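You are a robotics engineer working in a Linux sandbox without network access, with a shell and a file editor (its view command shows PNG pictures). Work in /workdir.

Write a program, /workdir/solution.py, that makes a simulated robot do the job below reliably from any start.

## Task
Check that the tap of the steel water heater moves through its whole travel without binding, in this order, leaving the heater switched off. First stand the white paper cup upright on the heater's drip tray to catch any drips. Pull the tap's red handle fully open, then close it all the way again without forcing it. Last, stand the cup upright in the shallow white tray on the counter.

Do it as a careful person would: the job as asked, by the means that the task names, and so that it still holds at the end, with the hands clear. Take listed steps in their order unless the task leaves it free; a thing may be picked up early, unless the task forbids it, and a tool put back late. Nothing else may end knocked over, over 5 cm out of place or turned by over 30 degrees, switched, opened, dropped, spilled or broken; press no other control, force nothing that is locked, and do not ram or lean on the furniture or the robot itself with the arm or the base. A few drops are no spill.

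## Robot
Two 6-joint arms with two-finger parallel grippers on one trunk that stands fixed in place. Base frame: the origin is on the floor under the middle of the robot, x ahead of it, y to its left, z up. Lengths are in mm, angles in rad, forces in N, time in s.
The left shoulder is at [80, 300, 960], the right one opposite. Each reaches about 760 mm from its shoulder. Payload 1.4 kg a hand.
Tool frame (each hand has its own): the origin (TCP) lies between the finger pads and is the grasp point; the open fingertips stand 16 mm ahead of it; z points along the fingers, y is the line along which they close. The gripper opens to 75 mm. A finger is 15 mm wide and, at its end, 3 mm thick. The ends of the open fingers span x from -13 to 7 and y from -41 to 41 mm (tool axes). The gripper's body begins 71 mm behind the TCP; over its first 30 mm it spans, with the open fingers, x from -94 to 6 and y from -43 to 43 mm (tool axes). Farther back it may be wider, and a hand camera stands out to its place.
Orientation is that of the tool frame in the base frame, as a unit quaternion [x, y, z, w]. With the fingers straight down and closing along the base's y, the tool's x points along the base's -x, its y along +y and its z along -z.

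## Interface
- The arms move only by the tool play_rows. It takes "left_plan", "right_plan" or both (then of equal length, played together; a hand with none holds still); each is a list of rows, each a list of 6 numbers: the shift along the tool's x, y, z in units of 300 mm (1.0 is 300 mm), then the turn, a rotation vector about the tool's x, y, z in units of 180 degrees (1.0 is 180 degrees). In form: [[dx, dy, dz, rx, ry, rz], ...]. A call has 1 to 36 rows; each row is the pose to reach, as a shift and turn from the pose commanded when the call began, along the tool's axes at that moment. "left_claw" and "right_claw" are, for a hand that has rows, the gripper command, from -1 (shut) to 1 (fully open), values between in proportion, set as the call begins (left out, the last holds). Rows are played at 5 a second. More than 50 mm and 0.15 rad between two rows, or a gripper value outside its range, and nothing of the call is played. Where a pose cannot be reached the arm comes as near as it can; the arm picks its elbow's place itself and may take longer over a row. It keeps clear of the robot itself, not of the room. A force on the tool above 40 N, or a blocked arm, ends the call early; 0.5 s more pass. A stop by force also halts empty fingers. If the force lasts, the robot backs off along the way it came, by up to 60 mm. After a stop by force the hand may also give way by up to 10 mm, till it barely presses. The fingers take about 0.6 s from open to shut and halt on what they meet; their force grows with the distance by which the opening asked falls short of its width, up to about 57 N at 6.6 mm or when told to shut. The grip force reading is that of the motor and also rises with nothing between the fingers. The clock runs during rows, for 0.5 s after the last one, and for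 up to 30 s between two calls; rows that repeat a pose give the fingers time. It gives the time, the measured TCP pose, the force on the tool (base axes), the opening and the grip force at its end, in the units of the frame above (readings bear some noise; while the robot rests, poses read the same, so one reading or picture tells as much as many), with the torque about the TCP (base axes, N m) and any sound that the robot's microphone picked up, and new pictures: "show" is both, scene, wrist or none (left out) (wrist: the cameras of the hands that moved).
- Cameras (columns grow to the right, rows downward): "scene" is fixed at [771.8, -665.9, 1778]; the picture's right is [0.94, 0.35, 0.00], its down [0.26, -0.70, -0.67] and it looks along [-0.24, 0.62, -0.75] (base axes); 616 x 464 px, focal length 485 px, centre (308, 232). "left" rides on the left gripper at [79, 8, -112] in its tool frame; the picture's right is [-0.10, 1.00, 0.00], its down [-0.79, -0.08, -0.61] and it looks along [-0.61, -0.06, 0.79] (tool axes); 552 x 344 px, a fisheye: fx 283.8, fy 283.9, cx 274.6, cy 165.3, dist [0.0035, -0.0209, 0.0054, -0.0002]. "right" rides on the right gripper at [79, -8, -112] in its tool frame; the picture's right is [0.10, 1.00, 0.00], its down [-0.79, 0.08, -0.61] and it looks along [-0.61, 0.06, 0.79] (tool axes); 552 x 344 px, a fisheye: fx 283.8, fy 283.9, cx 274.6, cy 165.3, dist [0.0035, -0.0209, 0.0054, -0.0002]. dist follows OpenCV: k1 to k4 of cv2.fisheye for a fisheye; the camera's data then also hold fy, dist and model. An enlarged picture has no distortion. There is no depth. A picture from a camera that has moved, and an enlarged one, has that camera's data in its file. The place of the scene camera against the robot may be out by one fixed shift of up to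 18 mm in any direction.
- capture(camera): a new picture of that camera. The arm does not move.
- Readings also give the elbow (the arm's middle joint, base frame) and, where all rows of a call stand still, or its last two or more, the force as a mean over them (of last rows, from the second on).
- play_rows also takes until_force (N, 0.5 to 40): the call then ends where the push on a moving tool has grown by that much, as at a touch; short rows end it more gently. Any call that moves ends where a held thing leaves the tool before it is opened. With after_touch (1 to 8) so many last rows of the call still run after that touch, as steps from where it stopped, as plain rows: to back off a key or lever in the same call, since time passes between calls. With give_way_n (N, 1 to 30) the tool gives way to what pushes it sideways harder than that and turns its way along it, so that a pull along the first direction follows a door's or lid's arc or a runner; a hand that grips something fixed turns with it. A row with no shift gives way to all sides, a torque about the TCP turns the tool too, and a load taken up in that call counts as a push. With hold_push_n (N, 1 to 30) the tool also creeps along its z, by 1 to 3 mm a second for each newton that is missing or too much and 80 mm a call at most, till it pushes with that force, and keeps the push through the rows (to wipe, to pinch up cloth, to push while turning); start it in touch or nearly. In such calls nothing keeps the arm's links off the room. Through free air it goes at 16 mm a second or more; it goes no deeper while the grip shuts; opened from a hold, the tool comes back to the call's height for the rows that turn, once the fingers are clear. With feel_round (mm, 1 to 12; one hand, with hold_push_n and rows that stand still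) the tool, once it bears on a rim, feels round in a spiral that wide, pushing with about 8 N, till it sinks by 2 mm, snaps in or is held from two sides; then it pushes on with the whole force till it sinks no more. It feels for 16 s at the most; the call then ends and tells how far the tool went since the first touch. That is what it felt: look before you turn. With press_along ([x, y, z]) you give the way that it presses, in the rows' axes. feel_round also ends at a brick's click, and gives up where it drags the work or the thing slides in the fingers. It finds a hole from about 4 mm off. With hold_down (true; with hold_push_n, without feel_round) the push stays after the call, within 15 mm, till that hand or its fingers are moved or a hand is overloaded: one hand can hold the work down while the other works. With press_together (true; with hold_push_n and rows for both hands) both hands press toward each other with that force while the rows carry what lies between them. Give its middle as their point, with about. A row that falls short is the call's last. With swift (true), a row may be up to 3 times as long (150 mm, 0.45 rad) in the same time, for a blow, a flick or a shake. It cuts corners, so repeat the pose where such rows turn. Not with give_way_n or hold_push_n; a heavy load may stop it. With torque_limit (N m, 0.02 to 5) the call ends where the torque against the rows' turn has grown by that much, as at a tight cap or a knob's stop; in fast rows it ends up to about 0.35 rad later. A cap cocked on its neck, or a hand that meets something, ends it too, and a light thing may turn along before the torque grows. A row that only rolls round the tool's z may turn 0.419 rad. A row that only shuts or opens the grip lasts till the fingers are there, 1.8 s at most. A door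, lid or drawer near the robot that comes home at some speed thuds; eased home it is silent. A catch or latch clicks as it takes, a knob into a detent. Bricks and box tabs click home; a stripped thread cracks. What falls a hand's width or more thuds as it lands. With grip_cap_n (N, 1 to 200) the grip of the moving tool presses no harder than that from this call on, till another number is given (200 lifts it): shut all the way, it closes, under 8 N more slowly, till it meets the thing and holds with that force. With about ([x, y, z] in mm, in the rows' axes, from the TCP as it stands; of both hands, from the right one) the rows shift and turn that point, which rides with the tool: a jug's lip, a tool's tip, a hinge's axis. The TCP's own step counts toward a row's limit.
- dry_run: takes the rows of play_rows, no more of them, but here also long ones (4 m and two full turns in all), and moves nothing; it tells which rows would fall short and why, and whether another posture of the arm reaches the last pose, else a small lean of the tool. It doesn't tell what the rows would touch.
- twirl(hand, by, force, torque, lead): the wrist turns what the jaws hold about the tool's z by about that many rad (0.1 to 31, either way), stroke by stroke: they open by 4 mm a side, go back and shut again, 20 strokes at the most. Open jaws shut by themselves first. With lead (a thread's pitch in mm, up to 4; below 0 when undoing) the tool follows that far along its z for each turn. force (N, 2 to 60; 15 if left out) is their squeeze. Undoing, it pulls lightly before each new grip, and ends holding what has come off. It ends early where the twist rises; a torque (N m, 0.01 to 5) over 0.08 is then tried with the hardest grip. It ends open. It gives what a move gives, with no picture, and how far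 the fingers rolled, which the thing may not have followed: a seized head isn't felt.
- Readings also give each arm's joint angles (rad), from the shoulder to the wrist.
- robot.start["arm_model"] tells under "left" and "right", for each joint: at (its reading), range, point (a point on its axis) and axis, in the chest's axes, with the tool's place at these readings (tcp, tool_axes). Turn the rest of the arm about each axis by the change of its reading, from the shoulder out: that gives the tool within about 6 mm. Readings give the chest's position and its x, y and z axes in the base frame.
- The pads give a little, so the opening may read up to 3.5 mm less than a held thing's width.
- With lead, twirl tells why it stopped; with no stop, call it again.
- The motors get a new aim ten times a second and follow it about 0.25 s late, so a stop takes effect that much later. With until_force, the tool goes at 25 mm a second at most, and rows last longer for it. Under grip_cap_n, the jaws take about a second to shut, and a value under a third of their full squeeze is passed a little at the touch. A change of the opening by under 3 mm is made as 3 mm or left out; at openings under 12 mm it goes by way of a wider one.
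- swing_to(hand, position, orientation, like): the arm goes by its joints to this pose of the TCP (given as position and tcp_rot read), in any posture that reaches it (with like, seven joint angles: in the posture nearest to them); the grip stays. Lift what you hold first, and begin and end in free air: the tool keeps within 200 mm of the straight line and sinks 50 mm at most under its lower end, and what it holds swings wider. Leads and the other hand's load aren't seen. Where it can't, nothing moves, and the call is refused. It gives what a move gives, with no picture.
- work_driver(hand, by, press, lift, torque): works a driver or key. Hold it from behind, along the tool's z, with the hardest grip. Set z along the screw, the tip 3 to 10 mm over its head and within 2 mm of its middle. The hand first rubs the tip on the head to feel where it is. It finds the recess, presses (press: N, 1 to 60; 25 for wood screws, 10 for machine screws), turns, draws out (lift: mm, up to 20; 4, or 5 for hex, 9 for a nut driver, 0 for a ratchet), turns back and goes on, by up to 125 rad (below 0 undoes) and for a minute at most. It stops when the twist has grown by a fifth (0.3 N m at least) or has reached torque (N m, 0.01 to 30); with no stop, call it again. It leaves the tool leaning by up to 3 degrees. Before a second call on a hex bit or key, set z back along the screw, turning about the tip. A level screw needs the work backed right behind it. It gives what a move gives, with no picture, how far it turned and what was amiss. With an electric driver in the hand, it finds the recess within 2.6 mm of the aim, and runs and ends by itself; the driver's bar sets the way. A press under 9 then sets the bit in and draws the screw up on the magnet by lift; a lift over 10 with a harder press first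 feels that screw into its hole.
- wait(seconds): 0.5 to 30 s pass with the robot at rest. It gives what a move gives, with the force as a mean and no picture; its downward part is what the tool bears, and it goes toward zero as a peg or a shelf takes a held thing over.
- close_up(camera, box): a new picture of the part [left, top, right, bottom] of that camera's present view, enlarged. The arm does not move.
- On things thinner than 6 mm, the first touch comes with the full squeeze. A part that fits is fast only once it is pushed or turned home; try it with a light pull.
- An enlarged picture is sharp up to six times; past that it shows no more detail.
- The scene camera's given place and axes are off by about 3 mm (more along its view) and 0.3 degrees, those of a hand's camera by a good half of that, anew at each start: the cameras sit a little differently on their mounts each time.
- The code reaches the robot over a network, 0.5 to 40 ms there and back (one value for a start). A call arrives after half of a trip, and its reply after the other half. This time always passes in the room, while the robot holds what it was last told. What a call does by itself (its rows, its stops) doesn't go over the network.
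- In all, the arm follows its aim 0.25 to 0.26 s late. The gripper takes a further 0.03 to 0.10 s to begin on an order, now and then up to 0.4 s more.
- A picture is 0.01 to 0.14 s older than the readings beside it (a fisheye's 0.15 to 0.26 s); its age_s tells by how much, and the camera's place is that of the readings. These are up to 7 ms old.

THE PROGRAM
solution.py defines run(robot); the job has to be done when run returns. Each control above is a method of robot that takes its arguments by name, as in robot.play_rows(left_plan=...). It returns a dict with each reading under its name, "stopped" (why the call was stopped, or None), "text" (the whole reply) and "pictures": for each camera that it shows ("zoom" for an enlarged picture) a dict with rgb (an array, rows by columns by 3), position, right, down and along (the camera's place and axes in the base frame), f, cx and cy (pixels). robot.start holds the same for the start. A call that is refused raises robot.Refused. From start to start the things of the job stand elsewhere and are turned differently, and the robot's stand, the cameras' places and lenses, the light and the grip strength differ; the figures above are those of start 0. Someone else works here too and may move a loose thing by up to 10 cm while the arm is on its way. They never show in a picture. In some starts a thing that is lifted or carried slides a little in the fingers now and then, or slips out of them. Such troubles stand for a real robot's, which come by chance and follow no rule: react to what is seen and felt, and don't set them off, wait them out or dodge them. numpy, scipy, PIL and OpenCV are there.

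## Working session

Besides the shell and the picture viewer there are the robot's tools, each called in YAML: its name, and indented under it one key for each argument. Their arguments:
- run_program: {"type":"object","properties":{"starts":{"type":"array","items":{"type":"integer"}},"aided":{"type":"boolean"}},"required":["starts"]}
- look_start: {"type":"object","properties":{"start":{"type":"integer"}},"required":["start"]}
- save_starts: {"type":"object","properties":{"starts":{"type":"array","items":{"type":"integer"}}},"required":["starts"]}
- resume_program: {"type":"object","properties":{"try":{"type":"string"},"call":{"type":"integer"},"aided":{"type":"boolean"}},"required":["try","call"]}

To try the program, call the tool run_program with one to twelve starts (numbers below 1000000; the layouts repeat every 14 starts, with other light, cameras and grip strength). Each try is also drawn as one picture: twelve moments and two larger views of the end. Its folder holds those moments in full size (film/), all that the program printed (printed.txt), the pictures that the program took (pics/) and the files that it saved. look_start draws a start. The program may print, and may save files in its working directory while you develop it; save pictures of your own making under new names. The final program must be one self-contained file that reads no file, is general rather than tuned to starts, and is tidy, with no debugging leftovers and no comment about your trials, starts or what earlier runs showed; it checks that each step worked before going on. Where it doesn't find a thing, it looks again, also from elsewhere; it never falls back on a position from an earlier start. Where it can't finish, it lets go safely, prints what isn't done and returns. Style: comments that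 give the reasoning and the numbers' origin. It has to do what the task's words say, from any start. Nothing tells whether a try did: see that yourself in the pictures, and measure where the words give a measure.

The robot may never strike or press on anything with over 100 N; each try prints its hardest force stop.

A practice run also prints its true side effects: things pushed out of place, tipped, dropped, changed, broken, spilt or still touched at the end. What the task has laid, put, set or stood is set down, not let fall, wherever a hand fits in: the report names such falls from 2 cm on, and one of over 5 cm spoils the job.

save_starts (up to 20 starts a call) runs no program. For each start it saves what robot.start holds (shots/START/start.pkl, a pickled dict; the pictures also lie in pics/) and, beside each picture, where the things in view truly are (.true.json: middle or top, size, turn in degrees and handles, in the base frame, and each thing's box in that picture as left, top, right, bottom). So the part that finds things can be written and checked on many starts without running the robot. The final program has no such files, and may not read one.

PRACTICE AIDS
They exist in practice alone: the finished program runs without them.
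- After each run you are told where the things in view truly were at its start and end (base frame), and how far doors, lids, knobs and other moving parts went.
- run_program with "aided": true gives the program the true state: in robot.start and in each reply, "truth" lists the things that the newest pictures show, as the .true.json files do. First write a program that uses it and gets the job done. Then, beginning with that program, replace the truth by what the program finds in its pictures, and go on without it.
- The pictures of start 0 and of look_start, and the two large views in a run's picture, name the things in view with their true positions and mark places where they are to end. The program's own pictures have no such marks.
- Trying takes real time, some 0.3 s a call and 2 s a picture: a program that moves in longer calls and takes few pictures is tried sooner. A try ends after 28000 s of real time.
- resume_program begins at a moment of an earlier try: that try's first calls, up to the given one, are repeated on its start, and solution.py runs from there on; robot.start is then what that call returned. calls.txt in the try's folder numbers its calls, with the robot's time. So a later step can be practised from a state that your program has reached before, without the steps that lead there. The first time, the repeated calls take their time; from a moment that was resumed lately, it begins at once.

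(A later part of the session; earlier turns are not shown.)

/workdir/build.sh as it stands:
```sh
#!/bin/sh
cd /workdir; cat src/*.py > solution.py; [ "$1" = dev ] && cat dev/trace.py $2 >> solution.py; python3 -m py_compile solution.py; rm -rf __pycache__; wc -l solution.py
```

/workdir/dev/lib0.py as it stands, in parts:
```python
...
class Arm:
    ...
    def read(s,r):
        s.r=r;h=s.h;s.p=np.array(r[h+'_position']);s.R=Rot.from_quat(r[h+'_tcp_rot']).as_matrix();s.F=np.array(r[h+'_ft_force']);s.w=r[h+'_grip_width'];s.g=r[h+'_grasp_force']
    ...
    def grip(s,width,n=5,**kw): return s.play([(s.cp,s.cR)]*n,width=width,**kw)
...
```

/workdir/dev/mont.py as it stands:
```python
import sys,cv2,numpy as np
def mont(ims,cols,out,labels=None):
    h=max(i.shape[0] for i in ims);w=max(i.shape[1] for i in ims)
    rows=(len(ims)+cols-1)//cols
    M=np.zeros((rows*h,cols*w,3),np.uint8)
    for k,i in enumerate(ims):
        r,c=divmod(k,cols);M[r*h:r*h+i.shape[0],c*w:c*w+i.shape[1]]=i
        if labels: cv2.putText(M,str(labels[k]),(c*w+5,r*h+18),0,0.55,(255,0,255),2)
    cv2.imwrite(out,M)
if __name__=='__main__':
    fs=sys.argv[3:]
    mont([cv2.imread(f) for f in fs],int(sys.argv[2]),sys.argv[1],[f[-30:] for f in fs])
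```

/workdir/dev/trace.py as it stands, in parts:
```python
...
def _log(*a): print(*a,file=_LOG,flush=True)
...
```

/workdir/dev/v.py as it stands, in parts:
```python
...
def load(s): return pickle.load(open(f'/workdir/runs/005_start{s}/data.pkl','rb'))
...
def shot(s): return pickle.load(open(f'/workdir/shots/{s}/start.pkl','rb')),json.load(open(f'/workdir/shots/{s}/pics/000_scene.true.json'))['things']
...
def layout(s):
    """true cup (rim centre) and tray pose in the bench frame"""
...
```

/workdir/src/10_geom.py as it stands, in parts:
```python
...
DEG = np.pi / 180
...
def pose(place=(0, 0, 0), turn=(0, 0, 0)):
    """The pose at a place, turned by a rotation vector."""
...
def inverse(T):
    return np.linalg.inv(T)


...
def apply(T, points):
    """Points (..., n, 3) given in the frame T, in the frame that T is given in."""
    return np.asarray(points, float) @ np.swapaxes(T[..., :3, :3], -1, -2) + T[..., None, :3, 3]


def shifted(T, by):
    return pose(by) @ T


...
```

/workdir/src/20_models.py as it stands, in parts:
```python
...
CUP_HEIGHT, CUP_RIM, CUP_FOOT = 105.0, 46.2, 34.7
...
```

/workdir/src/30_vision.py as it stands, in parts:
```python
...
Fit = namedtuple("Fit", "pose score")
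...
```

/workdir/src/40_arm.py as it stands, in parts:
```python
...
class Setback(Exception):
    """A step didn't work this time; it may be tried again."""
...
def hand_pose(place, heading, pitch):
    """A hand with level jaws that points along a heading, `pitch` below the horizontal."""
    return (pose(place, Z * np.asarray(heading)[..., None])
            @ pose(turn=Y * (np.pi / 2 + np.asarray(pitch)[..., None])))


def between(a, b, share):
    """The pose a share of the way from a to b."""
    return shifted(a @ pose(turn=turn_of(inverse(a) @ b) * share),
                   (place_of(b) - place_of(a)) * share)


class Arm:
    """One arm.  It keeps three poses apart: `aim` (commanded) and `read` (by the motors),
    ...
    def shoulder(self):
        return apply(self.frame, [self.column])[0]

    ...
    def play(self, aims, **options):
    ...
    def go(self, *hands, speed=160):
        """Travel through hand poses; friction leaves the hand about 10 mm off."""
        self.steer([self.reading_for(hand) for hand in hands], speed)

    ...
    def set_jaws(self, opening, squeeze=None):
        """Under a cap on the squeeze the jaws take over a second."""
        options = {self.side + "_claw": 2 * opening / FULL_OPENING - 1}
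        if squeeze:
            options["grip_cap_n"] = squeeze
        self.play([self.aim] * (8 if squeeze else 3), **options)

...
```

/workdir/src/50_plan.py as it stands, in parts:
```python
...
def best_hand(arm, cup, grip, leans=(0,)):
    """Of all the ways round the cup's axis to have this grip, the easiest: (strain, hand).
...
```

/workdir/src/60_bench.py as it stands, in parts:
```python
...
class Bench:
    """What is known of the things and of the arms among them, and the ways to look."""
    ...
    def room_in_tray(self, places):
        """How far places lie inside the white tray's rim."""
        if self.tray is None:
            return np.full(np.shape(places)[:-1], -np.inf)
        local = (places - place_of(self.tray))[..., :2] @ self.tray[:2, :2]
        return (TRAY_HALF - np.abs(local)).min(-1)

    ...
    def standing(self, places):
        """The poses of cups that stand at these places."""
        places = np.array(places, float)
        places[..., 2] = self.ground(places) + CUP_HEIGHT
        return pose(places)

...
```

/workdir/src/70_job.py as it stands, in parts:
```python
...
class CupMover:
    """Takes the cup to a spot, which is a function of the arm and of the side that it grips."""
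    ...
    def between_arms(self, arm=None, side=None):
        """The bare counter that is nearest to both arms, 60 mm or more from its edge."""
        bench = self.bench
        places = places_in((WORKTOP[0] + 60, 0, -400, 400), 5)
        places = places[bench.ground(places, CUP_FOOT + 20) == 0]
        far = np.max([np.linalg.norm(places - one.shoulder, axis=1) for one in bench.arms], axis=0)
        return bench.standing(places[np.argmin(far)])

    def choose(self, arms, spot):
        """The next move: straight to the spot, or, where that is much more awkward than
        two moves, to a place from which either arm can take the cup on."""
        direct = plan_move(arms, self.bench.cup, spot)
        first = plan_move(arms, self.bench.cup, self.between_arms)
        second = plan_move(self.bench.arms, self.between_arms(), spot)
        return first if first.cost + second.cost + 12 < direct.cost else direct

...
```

```bash
cd /workdir; cat > dev/g7.py <<'EOF'
import sys;sys.path.insert(0,'/workdir/dev')
exec(open('/workdir/dev/v.py').read())
class R: pass
def mk(s):
    r=R();r.start,T=shot(s);b=Bench(r);out={}
    for f in glob.glob(f'/workdir/shots/{s}/pics/*.true.json'):
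        for t in json.load(open(f))['things']: out.setdefault(t['name'],t)
    P=[*out['hot water tap']['pivot'][:2],860];b.frame=inverse(pose(P))
    for a in b.arms: a.frame=b.frame
    return b,P
def work(a):
    s,x,y=a;b,P=mk(s);c=CupMover(b);b.cup=b.standing([x,y,0]);m=c.choose(b.arms[:1],c.under_spout)
    if np.isinf(m.cost): return ' --'
    return ('*' if m.spot==c.between_arms else ' ')+'%2d'%round(-np.arcsin(m.grip[2,2])/DEG)
if __name__=='__main__':
    for s in range(14):
        if s!=11: print(s,mk(s)[1][:2],layout(s)[1],end=' | ')
    print()
    xs=range(-200,141,20);ys=[120,140,160,180,200,240,300,380,420,460]
    for s in (8,):
        O=Pool().map(work,[(s,x,y) for y in ys for x in xs]);print('   ',' '.join('%3d'%(x/10) for x in xs))
        for i,y in enumerate(ys): print(y,' '.join(O[i*len(xs):(i+1)*len(xs)]))
EOF
time python3 dev/g7.py
```

```text
0 [700.0, 20.0] [-189.   291.   105.5] | 1 [700.0, 70.0] [-150.   355.   105.5] | 2 [700.0, 120.0] [-109.   183.   105.5] | 3 [700.0, 70.0] [ -6.  175.  105.5] | 4 [700.0, 20.0] [ 94.  343.  105.5] | 5 [700.0, 70.0] [-201.   177.   105.5] | 6 [700.0, 70.0] [-145.   361.   105.5] | 7 [700.0, 120.0] [-152.   238.   105.5] | 8 [750.0, 120.0] [ 28.  240.  105.5] | 9 [700.0, 20.0] [-156.   330.   105.5] | 10 [700.0, 70.0] [ 10.  227.  105.5] | 12 [700.0, 120.0] [-138.   403.   105.5] | 13 [700.0, 120.0] [-24.  385.  105.5] | 
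    -20 -18 -16 -14 -12 -10  -8  -6  -4  -2   0   2   4   6   8  10  12  14
120  30  30  30  30  30  30  30  30  30  30  28  24  18  12  --  --  --  --
140  30  30  30  30  30  30  30  30  30  30  28  24  18  12  --  --  --  --
160  30  30  30  30  30  30  30  30  30  30  28  24  18  12  --  --  --  --
180  30  30  30  30  30  30  30  30  30  30  28  24  18  12  --  --  --  --
200  30  30  30  30  30  30  30  30  30  30  28  24  18  12  --  --  --  --
240  30  30  30  30  30  30  30  30  30  30  28  24  18  12  --  --  --  --
300  30  30  30  30  30  30  30  30  30  30  26  22  16   8  --  --  --  --
380  30  30  30  30  30  30  30  30  30  28  22  16  10  --  --  --  --  --
420  30  30  30  30  30  30  30  30  28  24  18  12  --  --  --  --  --  --
460  30  30  30  30  30  30  30  28  24  20  14  --  --  --  --  --  --  --
real	0m47.643s
user	1m23.035s
sys	0m10.136s
```

```bash
cd /workdir && cat dev/tapsum.py | head -30; python3 dev/tapsum.py 013 | cut -c1-250
```

```text
import re,glob,sys,numpy as np
for d in sorted(glob.glob('/workdir/runs/%s*'%sys.argv[1])):
    o=[];tap=0;n=0;at=False
    for l in open(d+'/log.txt'):
        if not l.startswith('#'): continue
        m=re.search(r'TAP (\S+)',l);old=tap;tap=float(m[1]) if m else tap
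        F=np.array(re.search(r'F\[(.*?)\]',l)[1].split(),float);h=np.array(re.search(r' h\[(.*?)\]',l)[1].split(),float)
        if re.search(r' (turn_tap|swing_tap\S*) h',l) and float(re.search(r' w(-?\d\S*)',l)[1])<30:
            p=np.radians(float(re.search(r' p(-?\d+) ',l)[1]));c=h+3*np.array([np.cos(p),0,-np.sin(p)])+9*np.array([np.sin(p),0,np.cos(p)]);a=np.degrees(np.arctan2(-c[0],c[2]-262))
            if (tap>59.9 or tap<0.1) and tap!=old and not at: at=True;n=0;fm=0;o.append('%d@%.0f r%.0f'%(tap,a,np.hypot(c[0],c[2]-262)))
            if at: n+=1;fm=max(fm,np.linalg.norm(F))
        elif at: at=False;o.append('+%d %.0fN ->%.0f;'%(n-2,fm,a))
    print(d.split('start')[-1],' '.join(o))
33 60@63 r88 +1 8N ->62; 0@-2 r90 +2 17N ->-3;
34 60@62 r90 +1 11N ->62; 0@-1 r88 +2 18N ->-2;
35 60@60 r87 +1 14N ->60; 0@-4 r91 +3 19N ->-5;
36 60@63 r79 +1 18N ->63; 0@2 r95 +2 22N ->2;
37 60@62 r88 +1 16N ->61; 0@-2 r90 +2 20N ->-2;
38 60@62 r87 +1 11N ->62; 0@0 r90 +1 20N ->0;
40 60@60 r90 +1 15N ->60; 0@-4 r91 +1 18N ->-4;
41 60@63 r90 +1 11N ->63; 0@-2 r90 +2 19N ->-2;
42 60@64 r81 +1 20N ->64; 0@1 r94 +1 19N ->2;
43 60@61 r89 +2 16N ->61; 0@-4 r91 +3 18N ->-6;
44 60@60 r88 +2 13N ->60; 0@-4 r90 +2 21N ->-4;
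45 60@63 r90 +1 11N ->63; 0@-2 r93 +3 20N ->-4;
```

```bash
cd /workdir && cat > dev/inj.py <<'EOF'

# ---- dev fault injection ----
_run2=run
def run(robot):
    tray=[t for t in robot.start['truth'] if t['name']=='tasting tray'][0]
    key=round(tray.get('top',tray.get('centre'))[0])
    fault=FAULTS.get(key,('none',));_log('#0 0s l FAULT h[0 0 0] w0 g0',fault) if 0 else print('FAULT',fault)
    done=[]
    if fault[0]=='heater':
        sf=Bench.scene_fits
        def f(s,*a,**k):
            for fit in sf(s,*a,**k): yield Fit(fit.pose,0.1) if np.array_equal(s.frame,np.eye(4)) else fit
        Bench.scene_fits=f
    if fault[0]=='tray':
        ft=Bench.find_tray
        def f(s):
            ft(s)
            if not done: done.append(1);s.tray=shifted(s.tray,fault[1])
        Bench.find_tray=f
    if fault[0]=='drop':
        st=Arm.settle
        def f(s,hand,within,speed=30):
            fr=_sys._getframe(1)
            if not done and fr.f_code.co_name=='carry':
                g=fr.f_locals['grip'];b=fr.f_locals['bench']
                m=lambda h:fault[1](b,apply(h@inverse(g),[-70*Z])[0])
                a,c=m(s.hand),m(hand)
                if a>0>=c:
                    done.append(1);st(s,between(s.hand,hand,a/(a-c)),4,speed);s.set_jaws(30);s.go(shifted(s.hand,15*Z));s.set_jaws(0);raise Setback('injected drop')
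            st(s,hand,within,speed)
        f.__code__=f.__code__.replace(co_name='nudge');Arm.settle=f
    if fault[0]=='reach':
        ftap=Bench.face_tap
        def f(s,arm):
            p=ftap(s,arm)
            if not done:
                done.append(1);arm.play([shifted(arm.aim,np.array([8,30,35])*i) for i in range(1,14)])
            return p
        Bench.face_tap=f
    _run2(robot)
FAULTS={603:('heater',),688:('tray',[-60,-65,0]),618:('drop',lambda b,c:c[1]-127),615:('drop',lambda b,c:c[1]+132),636:('drop',lambda b,c:3-b.room_in_tray(c)),597:('reach',)}
EOF
./build.sh dev dev/inj.py
```

```text
1384 solution.py
```

run_program:
  starts: [42,43,44,45,33,20]
  aided: true

```text
start 42: the program ran to its end; ended at 321 s after 204 calls; force stops 0; side effects: none; picture: runs/014_start42/film.png
truly, at the start (base frame, mm): paper cup middle [511.0, 311.0, 913.0], turned 160.0 degrees; hot water drip tray top [660.0, 20.0, 884.0], turned -90.0 degrees; hot water tap middle [700.0, 20.0, 1182.0], turned to 0.0 degrees (shut 0.0, open 60.0); tasting tray top [603.0, -277.0, 864.0], turned 30.0 degrees; tasting tray middle [603.0, -277.0, 875.0], turned 30.0 degrees
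truly, at the end (base frame, mm): paper cup middle [632.0, -267.0, 917.0], turned 99.0 degrees; hot water drip tray top [660.0, 20.0, 884.0], turned -90.0 degrees; hot water tap middle [700.0, 20.0, 1182.0], turned to -0.0 degrees (shut 0.0, open 60.0); tasting tray top [603.0, -277.0, 864.0], turned 30.0 degrees; tasting tray middle [603.0, -277.0, 875.0], turned 30.0 degrees
truly, parts that move: hot water tap turns from 0 (shut) to 60 (open) degrees: 0 at the start, 0 to 60 on the way, -0 at the end; soy sauce pump plunger slides from 0 (shut) to 13 (open) mm: -0 at the start, -0 to -0 on the way, -0 at the end; instant water heater power switch turns from 0 (shut) to 90 (open) degrees: 0 at the start, 0 to 0 on the way, 0 at the end; dial turns from 0 (shut) to 355 (open) degrees: 0 at the start, 0 to 0 on the way, 0 at the end
FAULT ('heater',)
Done: the tap moved through its whole travel and is shut again.

start 43: the program ran to its end; ended at 270 s after 182 calls; force stops 0; side effects: none; picture: runs/014_start43/film.png
truly, at the start (base frame, mm): paper cup middle [550.0, 425.0, 913.0], turned -106.0 degrees; hot water drip tray top [660.0, 70.0, 884.0], turned -90.0 degrees; hot water tap middle [700.0, 70.0, 1182.0], turned to 0.0 degrees (shut 0.0, open 60.0); tasting tray top [688.0, -267.0, 864.0], turned 145.0 degrees; tasting tray middle [688.0, -267.0, 875.0], turned 145.0 degrees; sauce dish middle [590.0, 750.0, 874.0], turned 180.0 degrees; soy sauce pump plunger middle [696.0, 590.0, 1064.0], slid to -0.0 (shut 0.0, open 13.0); sauce cupboard door middle [479.0, -201.0, 471.0], turned to 0.0 degrees (shut 0.0, open 105.0); sauce dish middle [710.0, 750.0, 874.0], turned 180.0 degrees
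truly, at the end (base frame, mm): paper cup middle [686.0, -254.0, 917.0], turned -175.0 degrees; hot water drip tray top [660.0, 70.0, 884.0], turned -90.0 degrees; hot water tap middle [700.0, 70.0, 1182.0], turned to -0.0 degrees (shut 0.0, open 60.0); tasting tray top [688.0, -267.0, 864.0], turned 145.0 degrees; tasting tray middle [688.0, -267.0, 875.0], turned 145.0 degrees; sauce dish middle [590.0, 750.0, 874.0], turned 180.0 degrees; soy sauce pump plunger middle [696.0, 590.0, 1064.0], slid to -0.0 (shut 0.0, open 13.0); sauce cupboard door middle [479.0, -201.0, 471.0], turned to 0.0 degrees (shut 0.0, open 105.0)
truly, parts that move: hot water tap turns from 0 (shut) to 60 (open) degrees: 0 at the start, 0 to 60 on the way, -0 at the end; soy sauce pump plunger slides from 0 (shut) to 13 (open) mm: -0 at the start, -0 to -0 on the way, -0 at the end; sauce cupboard door turns from 0 (shut) to 105 (open) degrees: 0 at the start, 0 to 0 on the way, 0 at the end; instant water heater power switch turns from 0 (shut) to 90 (open) degrees: 0 at the start, 0 to 0 on the way, 0 at the end; dial turns from 0 (shut) to 355 (open) degrees: 0 at the start, 0 to 0 on the way, 0 at the end; noodle boiler left basket lift slides from 0 (shut) to 165 (open) mm: 0 at the start, 0 to 0 on the way, 0 at the end
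FAULT ('tray', [-60, -65, 0])
Done: the tap moved through its whole travel and is shut again.

start 44: the program ran to its end; ended at 378 s after 218 calls; force stops 0; side effects: tasting cup tipped; tasting cup was dropped, not set down; paper cup was let fall 6 cm into its place; picture: runs/014_start44/film.png
truly, at the start (base frame, mm): paper cup middle [591.0, 303.0, 913.0], turned -141.0 degrees; hot water drip tray top [660.0, 120.0, 884.0], turned -90.0 degrees; hot water tap middle [700.0, 120.0, 1182.0], turned to 0.0 degrees (shut 0.0, open 60.0); tasting tray top [618.0, -290.0, 864.0], turned 171.0 degrees; tasting tray middle [618.0, -290.0, 875.0], turned 171.0 degrees; noodle boiler power switch middle [487.0, -635.0, 920.0], turned to 0.0 degrees (shut 0.0, open 90.0); tasting bowl middle [629.0, 294.0, 515.0], turned -88.0 degrees; sauce cupboard door middle [479.0, -151.0, 471.0], turned to 0.0 degrees (shut 0.0, open 105.0)
truly, at the end (base frame, mm): paper cup middle [599.0, 329.0, 899.0], turned -170.0 degrees; hot water drip tray top [660.0, 120.0, 884.0], turned -90.0 degrees; hot water tap middle [700.0, 120.0, 1182.0], turned to 0.0 degrees (shut 0.0, open 60.0); tasting tray top [618.0, -290.0, 864.0], turned 171.0 degrees; tasting tray middle [618.0, -290.0, 875.0], turned 171.0 degrees; noodle boiler power switch middle [487.0, -635.0, 920.0], turned to 0.0 degrees (shut 0.0, open 90.0); tasting bowl middle [629.0, 294.0, 515.0], turned -88.0 degrees; sauce cupboard door middle [479.0, -151.0, 471.0], turned to 0.0 degrees (shut 0.0, open 105.0)
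truly, parts that move: hot water tap turns from 0 (shut) to 60 (open) degrees: 0 at the start, 0 to 0 on the way, 0 at the end; noodle boiler power switch turns from 0 (shut) to 90 (open) degrees: 0 at the start, 0 to 0 on the way, 0 at the end; sauce cupboard door turns from 0 (shut) to 105 (open) degrees: 0 at the start, 0 to 0 on the way, 0 at the end; instant water heater power switch turns from 0 (shut) to 90 (open) degrees: 0 at the start, 0 to 0 on the way, 0 at the end; soy sauce pump plunger slides from 0 (shut) to 13 (open) mm: -0 at the start, -0 to -0 on the way, -0 at the end; dial turns from 0 (shut) to 355 (open) degrees: 0 at the start, 0 to 0 on the way, 0 at the end; noodle boiler left basket lift slides from 0 (shut) to 165 (open) mm: 0 at the start, 0 to 0 on the way, 0 at the end; noodle boiler heat dial turns from 0 (shut) to 200 (open) degrees: 0 at the start, 0 to 0 on the way, 0 at the end
FAULT ('drop', <function <lambda> at 0x7f72899ef1a0>)
Setback: injected drop
Setback: the cup is not to be seen
Setback: the cup is not to be seen
Setback: the cup is not to be seen
Setback: the cup is not to be seen
Setback: the cup is not to be seen
Setback: the cup is not to be seen
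Not done: stand the cup on the drip tray
Not done: open the tap fully
Not done: close the tap again
Not done: stand the cup in the white tray

start 45: the program ran to its end; ended at 502 s after 309 calls; force stops 0; side effects: tasting cup tipped; tasting cup was dropped, not set down; paper cup was let fall 7 cm into its place; picture: runs/014_start45/film.png
truly, at the start (base frame, mm): paper cup middle [694.0, 245.0, 913.0], turned -99.0 degrees; hot water drip tray top [660.0, 70.0, 884.0], turned -90.0 degrees; hot water tap middle [700.0, 70.0, 1182.0], turned to 0.0 degrees (shut 0.0, open 60.0); tasting tray top [615.0, -333.0, 864.0], turned 20.0 degrees; tasting tray middle [615.0, -333.0, 875.0], turned 20.0 degrees; sauce cupboard door middle [479.0, -201.0, 471.0], turned to 0.0 degrees (shut 0.0, open 105.0); tasting bowl middle [629.0, 244.0, 515.0], turned -88.0 degrees
truly, at the end (base frame, mm): paper cup middle [628.0, -142.0, 899.0], turned -162.0 degrees; hot water drip tray top [660.0, 70.0, 884.0], turned -90.0 degrees; hot water tap middle [700.0, 70.0, 1182.0], turned to -0.0 degrees (shut 0.0, open 60.0); tasting tray top [615.0, -333.0, 864.0], turned 20.0 degrees; tasting tray middle [615.0, -333.0, 875.0], turned 20.0 degrees; noodle boiler power switch middle [487.0, -685.0, 920.0], turned to 0.0 degrees (shut 0.0, open 90.0); sauce cupboard door middle [479.0, -201.0, 471.0], turned to 0.0 degrees (shut 0.0, open 105.0); tasting bowl middle [629.0, 244.0, 515.0], turned -88.0 degrees
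truly, parts that move: hot water tap turns from 0 (shut) to 60 (open) degrees: 0 at the start, 0 to 60 on the way, -0 at the end; sauce cupboard door turns from 0 (shut) to 105 (open) degrees: 0 at the start, 0 to 0 on the way, 0 at the end; instant water heater power switch turns from 0 (shut) to 90 (open) degrees: 0 at the start, 0 to 0 on the way, 0 at the end; soy sauce pump plunger slides from 0 (shut) to 13 (open) mm: -0 at the start, -0 to -0 on the way, -0 at the end; dial turns from 0 (shut) to 355 (open) degrees: 0 at the start, 0 to 0 on the way, 0 at the end; noodle boiler power switch turns from 0 (shut) to 90 (open) degrees: 0 at the start, 0 to 0 on the way, 0 at the end
FAULT ('drop', <function <lambda> at 0x7f32c1fa7240>)
Setback: injected drop
Setback: the cup is not to be seen
Setback: the cup is not to be seen
Setback: the cup is not to be seen
Setback: the cup is not to be seen
Setback: the cup is not to be seen
Setback: the cup is not to be seen
Not done: stand the cup in the white tray

start 33: the program ran to its end; ended at 561 s after 330 calls; force stops 0; side effects: tasting cup tipped; tasting cup was dropped, not set down; paper cup was let fall 5 cm into its place; picture: runs/014_start33/film.png
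truly, at the start (base frame, mm): paper cup middle [499.0, 247.0, 913.0], turned -3.0 degrees; hot water drip tray top [660.0, 70.0, 884.0], turned -90.0 degrees; hot water tap middle [700.0, 70.0, 1182.0], turned to 0.0 degrees (shut 0.0, open 60.0); tasting tray top [636.0, -301.0, 864.0], turned 86.0 degrees; tasting tray middle [636.0, -301.0, 875.0], turned 86.0 degrees; sauce cupboard door middle [479.0, -201.0, 471.0], turned to 0.0 degrees (shut 0.0, open 105.0)
truly, at the end (base frame, mm): paper cup middle [606.0, -241.0, 903.0], turned -10.0 degrees; hot water drip tray top [660.0, 70.0, 884.0], turned -90.0 degrees; hot water tap middle [700.0, 70.0, 1182.0], turned to -0.0 degrees (shut 0.0, open 60.0); tasting tray top [636.0, -301.0, 864.0], turned 86.0 degrees; tasting tray middle [636.0, -301.0, 875.0], turned 86.0 degrees; noodle boiler power switch middle [487.0, -685.0, 920.0], turned to 0.0 degrees (shut 0.0, open 90.0); sauce cupboard door middle [479.0, -201.0, 471.0], turned to 0.0 degrees (shut 0.0, open 105.0)
truly, parts that move: hot water tap turns from 0 (shut) to 60 (open) degrees: 0 at the start, 0 to 60 on the way, -0 at the end; sauce cupboard door turns from 0 (shut) to 105 (open) degrees: 0 at the start, 0 to 0 on the way, 0 at the end; instant water heater power switch turns from 0 (shut) to 90 (open) degrees: 0 at the start, 0 to 0 on the way, 0 at the end; soy sauce pump plunger slides from 0 (shut) to 13 (open) mm: -0 at the start, -0 to -0 on the way, -0 at the end; dial turns from 0 (shut) to 355 (open) degrees: 0 at the start, 0 to 0 on the way, 0 at the end; noodle boiler power switch turns from 0 (shut) to 90 (open) degrees: 0 at the start, 0 to 0 on the way, 0 at the end
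FAULT ('drop', <function <lambda> at 0x7f3ee21f32e0>)
Setback: the cup is not to be seen
Setback: injected drop
Setback: the cup is not to be seen
Setback: the cup is not to be seen
Setback: the cup is not to be seen
Setback: the cup is not to be seen
Setback: the cup is not to be seen
Setback: the cup is not to be seen
Not done: stand the cup in the white tray

start 20: the program ran to its end; ended at 265 s after 171 calls; force stops 0; side effects: none; picture: runs/014_start20/film.png
truly, at the start (base frame, mm): paper cup middle [555.0, 431.0, 913.0], turned 14.0 degrees; hot water drip tray top [660.0, 70.0, 884.0], turned -90.0 degrees; hot water tap middle [700.0, 70.0, 1182.0], turned to 0.0 degrees (shut 0.0, open 60.0); tasting tray top [597.0, -230.0, 864.0], turned -11.0 degrees; tasting tray middle [597.0, -230.0, 875.0], turned -11.0 degrees; sauce dish middle [590.0, 750.0, 874.0], turned 180.0 degrees; sauce cupboard door middle [479.0, -201.0, 471.0], turned to 0.0 degrees (shut 0.0, open 105.0); soy sauce pump plunger middle [696.0, 590.0, 1064.0], slid to -0.0 (shut 0.0, open 13.0)
truly, at the end (base frame, mm): paper cup middle [537.0, -188.0, 917.0], turned -36.0 degrees; hot water drip tray top [660.0, 70.0, 884.0], turned -90.0 degrees; hot water tap middle [700.0, 70.0, 1182.0], turned to -0.0 degrees (shut 0.0, open 60.0); tasting tray middle [597.0, -230.0, 875.0], turned -11.0 degrees; sauce dish middle [590.0, 750.0, 874.0], turned 180.0 degrees; sauce cupboard door middle [479.0, -201.0, 471.0], turned to 0.0 degrees (shut 0.0, open 105.0); soy sauce pump plunger middle [696.0, 590.0, 1064.0], slid to -0.0 (shut 0.0, open 13.0)
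truly, parts that move: hot water tap turns from 0 (shut) to 60 (open) degrees: 0 at the start, 0 to 60 on the way, -0 at the end; sauce cupboard door turns from 0 (shut) to 105 (open) degrees: 0 at the start, 0 to 0 on the way, 0 at the end; soy sauce pump plunger slides from 0 (shut) to 13 (open) mm: -0 at the start, -0 to -0 on the way, -0 at the end; instant water heater power switch turns from 0 (shut) to 90 (open) degrees: 0 at the start, 0 to 0 on the way, 0 at the end; dial turns from 0 (shut) to 355 (open) degrees: 0 at the start, 0 to 0 on the way, 0 at the end
FAULT ('reach',)
Setback: the left arm stopped: out of reach
Done: the tap moved through its whole travel and is shut again.
```

```bash
cd /workdir && cat > dev/s.sh <<'EOF'
#!/bin/sh
python3 /workdir/dev/sum.py $1 | sed 's/tap-\?0 | w2[0-9] tap60 | w2[0-9] tap-\?0/TAPOK/; s/f[0-9]*:find_cup\.[0-4][0-9] //g' | cut -c1-${2:-500}
EOF
chmod +x dev/s.sh; dev/s.sh 014
```

```text
20: 262s | L p30 w6.5 mv1 z22..48 t4 w6.5 put(-43,9) d0 t0 tap-0 **_p<f<grip_tap the left arm stopped: out of reach** !#49 left hand out of reach, approached as far as the arm can: row 4 (row 4 tap-3/0.0(.14) TAPOK | L p26 w6.2 mv2 z19..43 t8 w2.2 put(-163,-258) d0 t0
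33: 561s MOVED97@pick<move f07:sight_cup.24 **sight_cup<pick<move the cup is not to be seen** f08:sight_heater.57 | R p28 w6.4 mv8 z19..36 t5 w6.4 put(-46,-12) d0 t0 TAPOK | R p26 w7.3 mv2 **carry<move injected drop** **find_cup<cup_in_tray the cup is not to be seen** **find_cup<cup_in_tray the cup is not to be seen** **find_cup<cup_in_tray the cup is not to be seen** **find_cup<cup_in_tray the cup is not to be seen** **find_cup<cup_in_tray the cup is not to be seen** **find_cup<cup_in_tray the 
42: 318s JUMP22@f13 | L p29 w6.8 mv2 z20..46 t4 w6.8 put(-41,-2) d1 t0 tap5/0.0(.15) tap-0 | w23 tap51/60.0(.09) tap52/60.0(.08) tap60 tap52/60.0(.09) tap60 | w24 tap5/-0.0(.18) tap5/-0.0(.15) tap-0 JUMP24@f48 | R p27 w7.2 mv5 z19..54 t7 w6.8 put(-68,-287) d0 t0
43: 267s | L p30 w7.5 mv2 z17..45 t3 w7.8 put(-43,14) d0 t0 TAPOK | R p20 w6.7 mv3 z0..57 t7 w6.4 put(-14,-324) d0 t0
44: 378s | L p29 w5.6 mv6 **carry<move injected drop** **find_cup<cup_under_spout the cup is not to be seen** **find_cup<cup_under_spout the cup is not to be seen** **find_cup<cup_under_spout the cup is not to be seen** **find_cup<cup_under_spout the cup is not to be seen** **find_cup<cup_under_spout the cup is not to be seen** **find_cup<cup_under_spout the cup is not to be seen**
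45: 502s | L p30 w7.9 mv2 z20..43 t5 w6.1 put(-45,5) d0 t0 TAPOK | R p24 w8.3 mv6 f27:sight_grip.52 **carry<move injected drop** f40:find_cup.50 **find_cup<cup_in_tray the cup is not to be seen** **find_cup<cup_in_tray the cup is not to be seen** **find_cup<cup_in_tray the cup is not to be seen** **find_cup<cup_in_tray the cup is not to be seen** **find_cup<cup_in_tray the cup is not to be seen** **find_cup<cup_in_tray the cup is not to be seen**
```

```bash
cd /workdir; cp -r src src_v2; cat >> dev/v.py <<'EOF'
class _Rb: pass
def mk(s):
    r=_Rb();r.start,T=shot(s);b=Bench(r);out={}
    for f in glob.glob(f'/workdir/shots/{s}/pics/*.true.json'):
        for t in json.load(open(f))['things']: out.setdefault(t['name'],t)
    P=[*out['hot water tap']['pivot'][:2],860];b.frame=inverse(pose(P))
    for a in b.arms: a.frame=b.frame
    return b,P
EOF
cat > dev/g8.py <<'EOF'
import sys;sys.path.insert(0,'/workdir/dev')
exec(open('/workdir/dev/v.py').read())
LEAN=np.arctan2(CUP_RIM-CUP_FOOT,CUP_HEIGHT)
def lying(place,h): return pose(np.array(place)+Z*40.2,Z*h)@pose(turn=Y*(np.pi/2-LEAN))@pose(Z*52.5)
def grip_(side,pitch):
    depth=min(39*np.tan(pitch)-9,12*np.tan(pitch),9)
    return pose((3, side * (CUP_RIM - 4), -depth), -X * side * LEAN) @ hand_pose((0, 0, 0), 0, pitch)
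def work(a):
    s,pl,h=a;b,P=mk(s);c=CupMover(b);cup=lying(pl,h*DEG);best=(np.inf,'--')
    for arm in b.arms:
        for side in(-1,1):
            for p in range(20,81,6):
                g=grip_(side,p*DEG);c1=best_hand(arm,cup,g)[0]
                if np.isinf(c1): continue
                c2=best_hand(arm,b.standing([-190,arm.shoulder[1],0]),g,np.arange(-10,11,5))[0]
                c3=best_hand(arm,c.between_arms(),g,np.arange(-10,11,5))[0]
                best=min(best,(c1+min(c2+3,c3),'%s%d%s:%.0f'%(arm.side[0],p,'*'*int(c2+3<c3),c1+min(c2,c3))))
    return best[1]
if __name__=='__main__':
    b,_=mk(2);print(b.arms[0].wrist_range/DEG,b.arms[0].links,np.array(shot(2)[0]['arm_model']['left']['range'])/DEG)
    hs=range(0,360,20);print(list(hs))
    for s,pl in((2,[-101,209,0]),(3,[-72,-212,0]),(5,[-94,-311,4]),(1,[-130,350,0])):
        print(pl,' '.join(Pool().map(work,[(s,pl,h) for h in hs])))
EOF
time python3 dev/g8.py; for s in 44 45 33; do grep -m3 -A6 "injected" runs/014_start$s/log.txt | grep -o "^#[0-9]* [0-9]*s . [a-z_]*" | tr '\n' ';'; echo; done; ls runs/014_start44/film
```

```text
[ 88.  88. 118.] [ 20.  264.  252.2  74. ] [[-148.  173.]
 [ -88.  118.]
 [   0.    0.]
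 [   2.  175.]
 [ -88.   88.]
 [   2.  178.]
 [-118.  118.]]
[0, 20, 40, 60, 80, 100, 120, 140, 160, 180, 200, 220, 240, 260, 280, 300, 320, 340]
[-101, 209, 0] -- -- -- l20:9 l20:1 l20:0 l20:0 l32:0 l62:0 l68:0 l62:0 l38:0 l20:0 l20:0 l20:1 l20:6 -- --
[-72, -212, 0] -- -- -- l20:1 l20:0 l44:0 l62:0 r20:0 r38:0 l44:0 l26:0 r56:0 r32:0 r20:0 r20:1 r20:2 r20:7 --
[-94, -311, 4] -- -- -- l20:2 l32:0 l50:0 r20:0 r32:0 l62:0 l38:0 l20:0 r50:0 r26:0 r20:0 r20:1 r20:3 r20:9 --
[-130, 350, 0] -- -- -- -- l20:4 l20:1 l20:0 l26:0 l50:0 l62:0 l62:0 l56:0 l20:0 l20:0 l20:0 l20:2 l20:5 --
#28 41s l recover;#29 42s l set_jaws;#30 46s l recover;#31 48s l travel;#32 50s l set_jaws;
#137 201s r recover;#138 202s r set_jaws;#139 206s r recover;#140 209s r travel;#141 212s r rest;
#158 254s r recover;#159 255s r set_jaws;#160 259s r recover;#161 261s r travel;#162 264s r rest;
00_0s.png
01_13s.png
02_36s.png
03_56s.png
04_81s.png
05_110s.png
06_143s.png
07_174s.png
08_219s.png
09_274s.png
10_328s.png
11_378s.png
real	0m17.686s
user	0m24.900s
sys	0m7.640s
```

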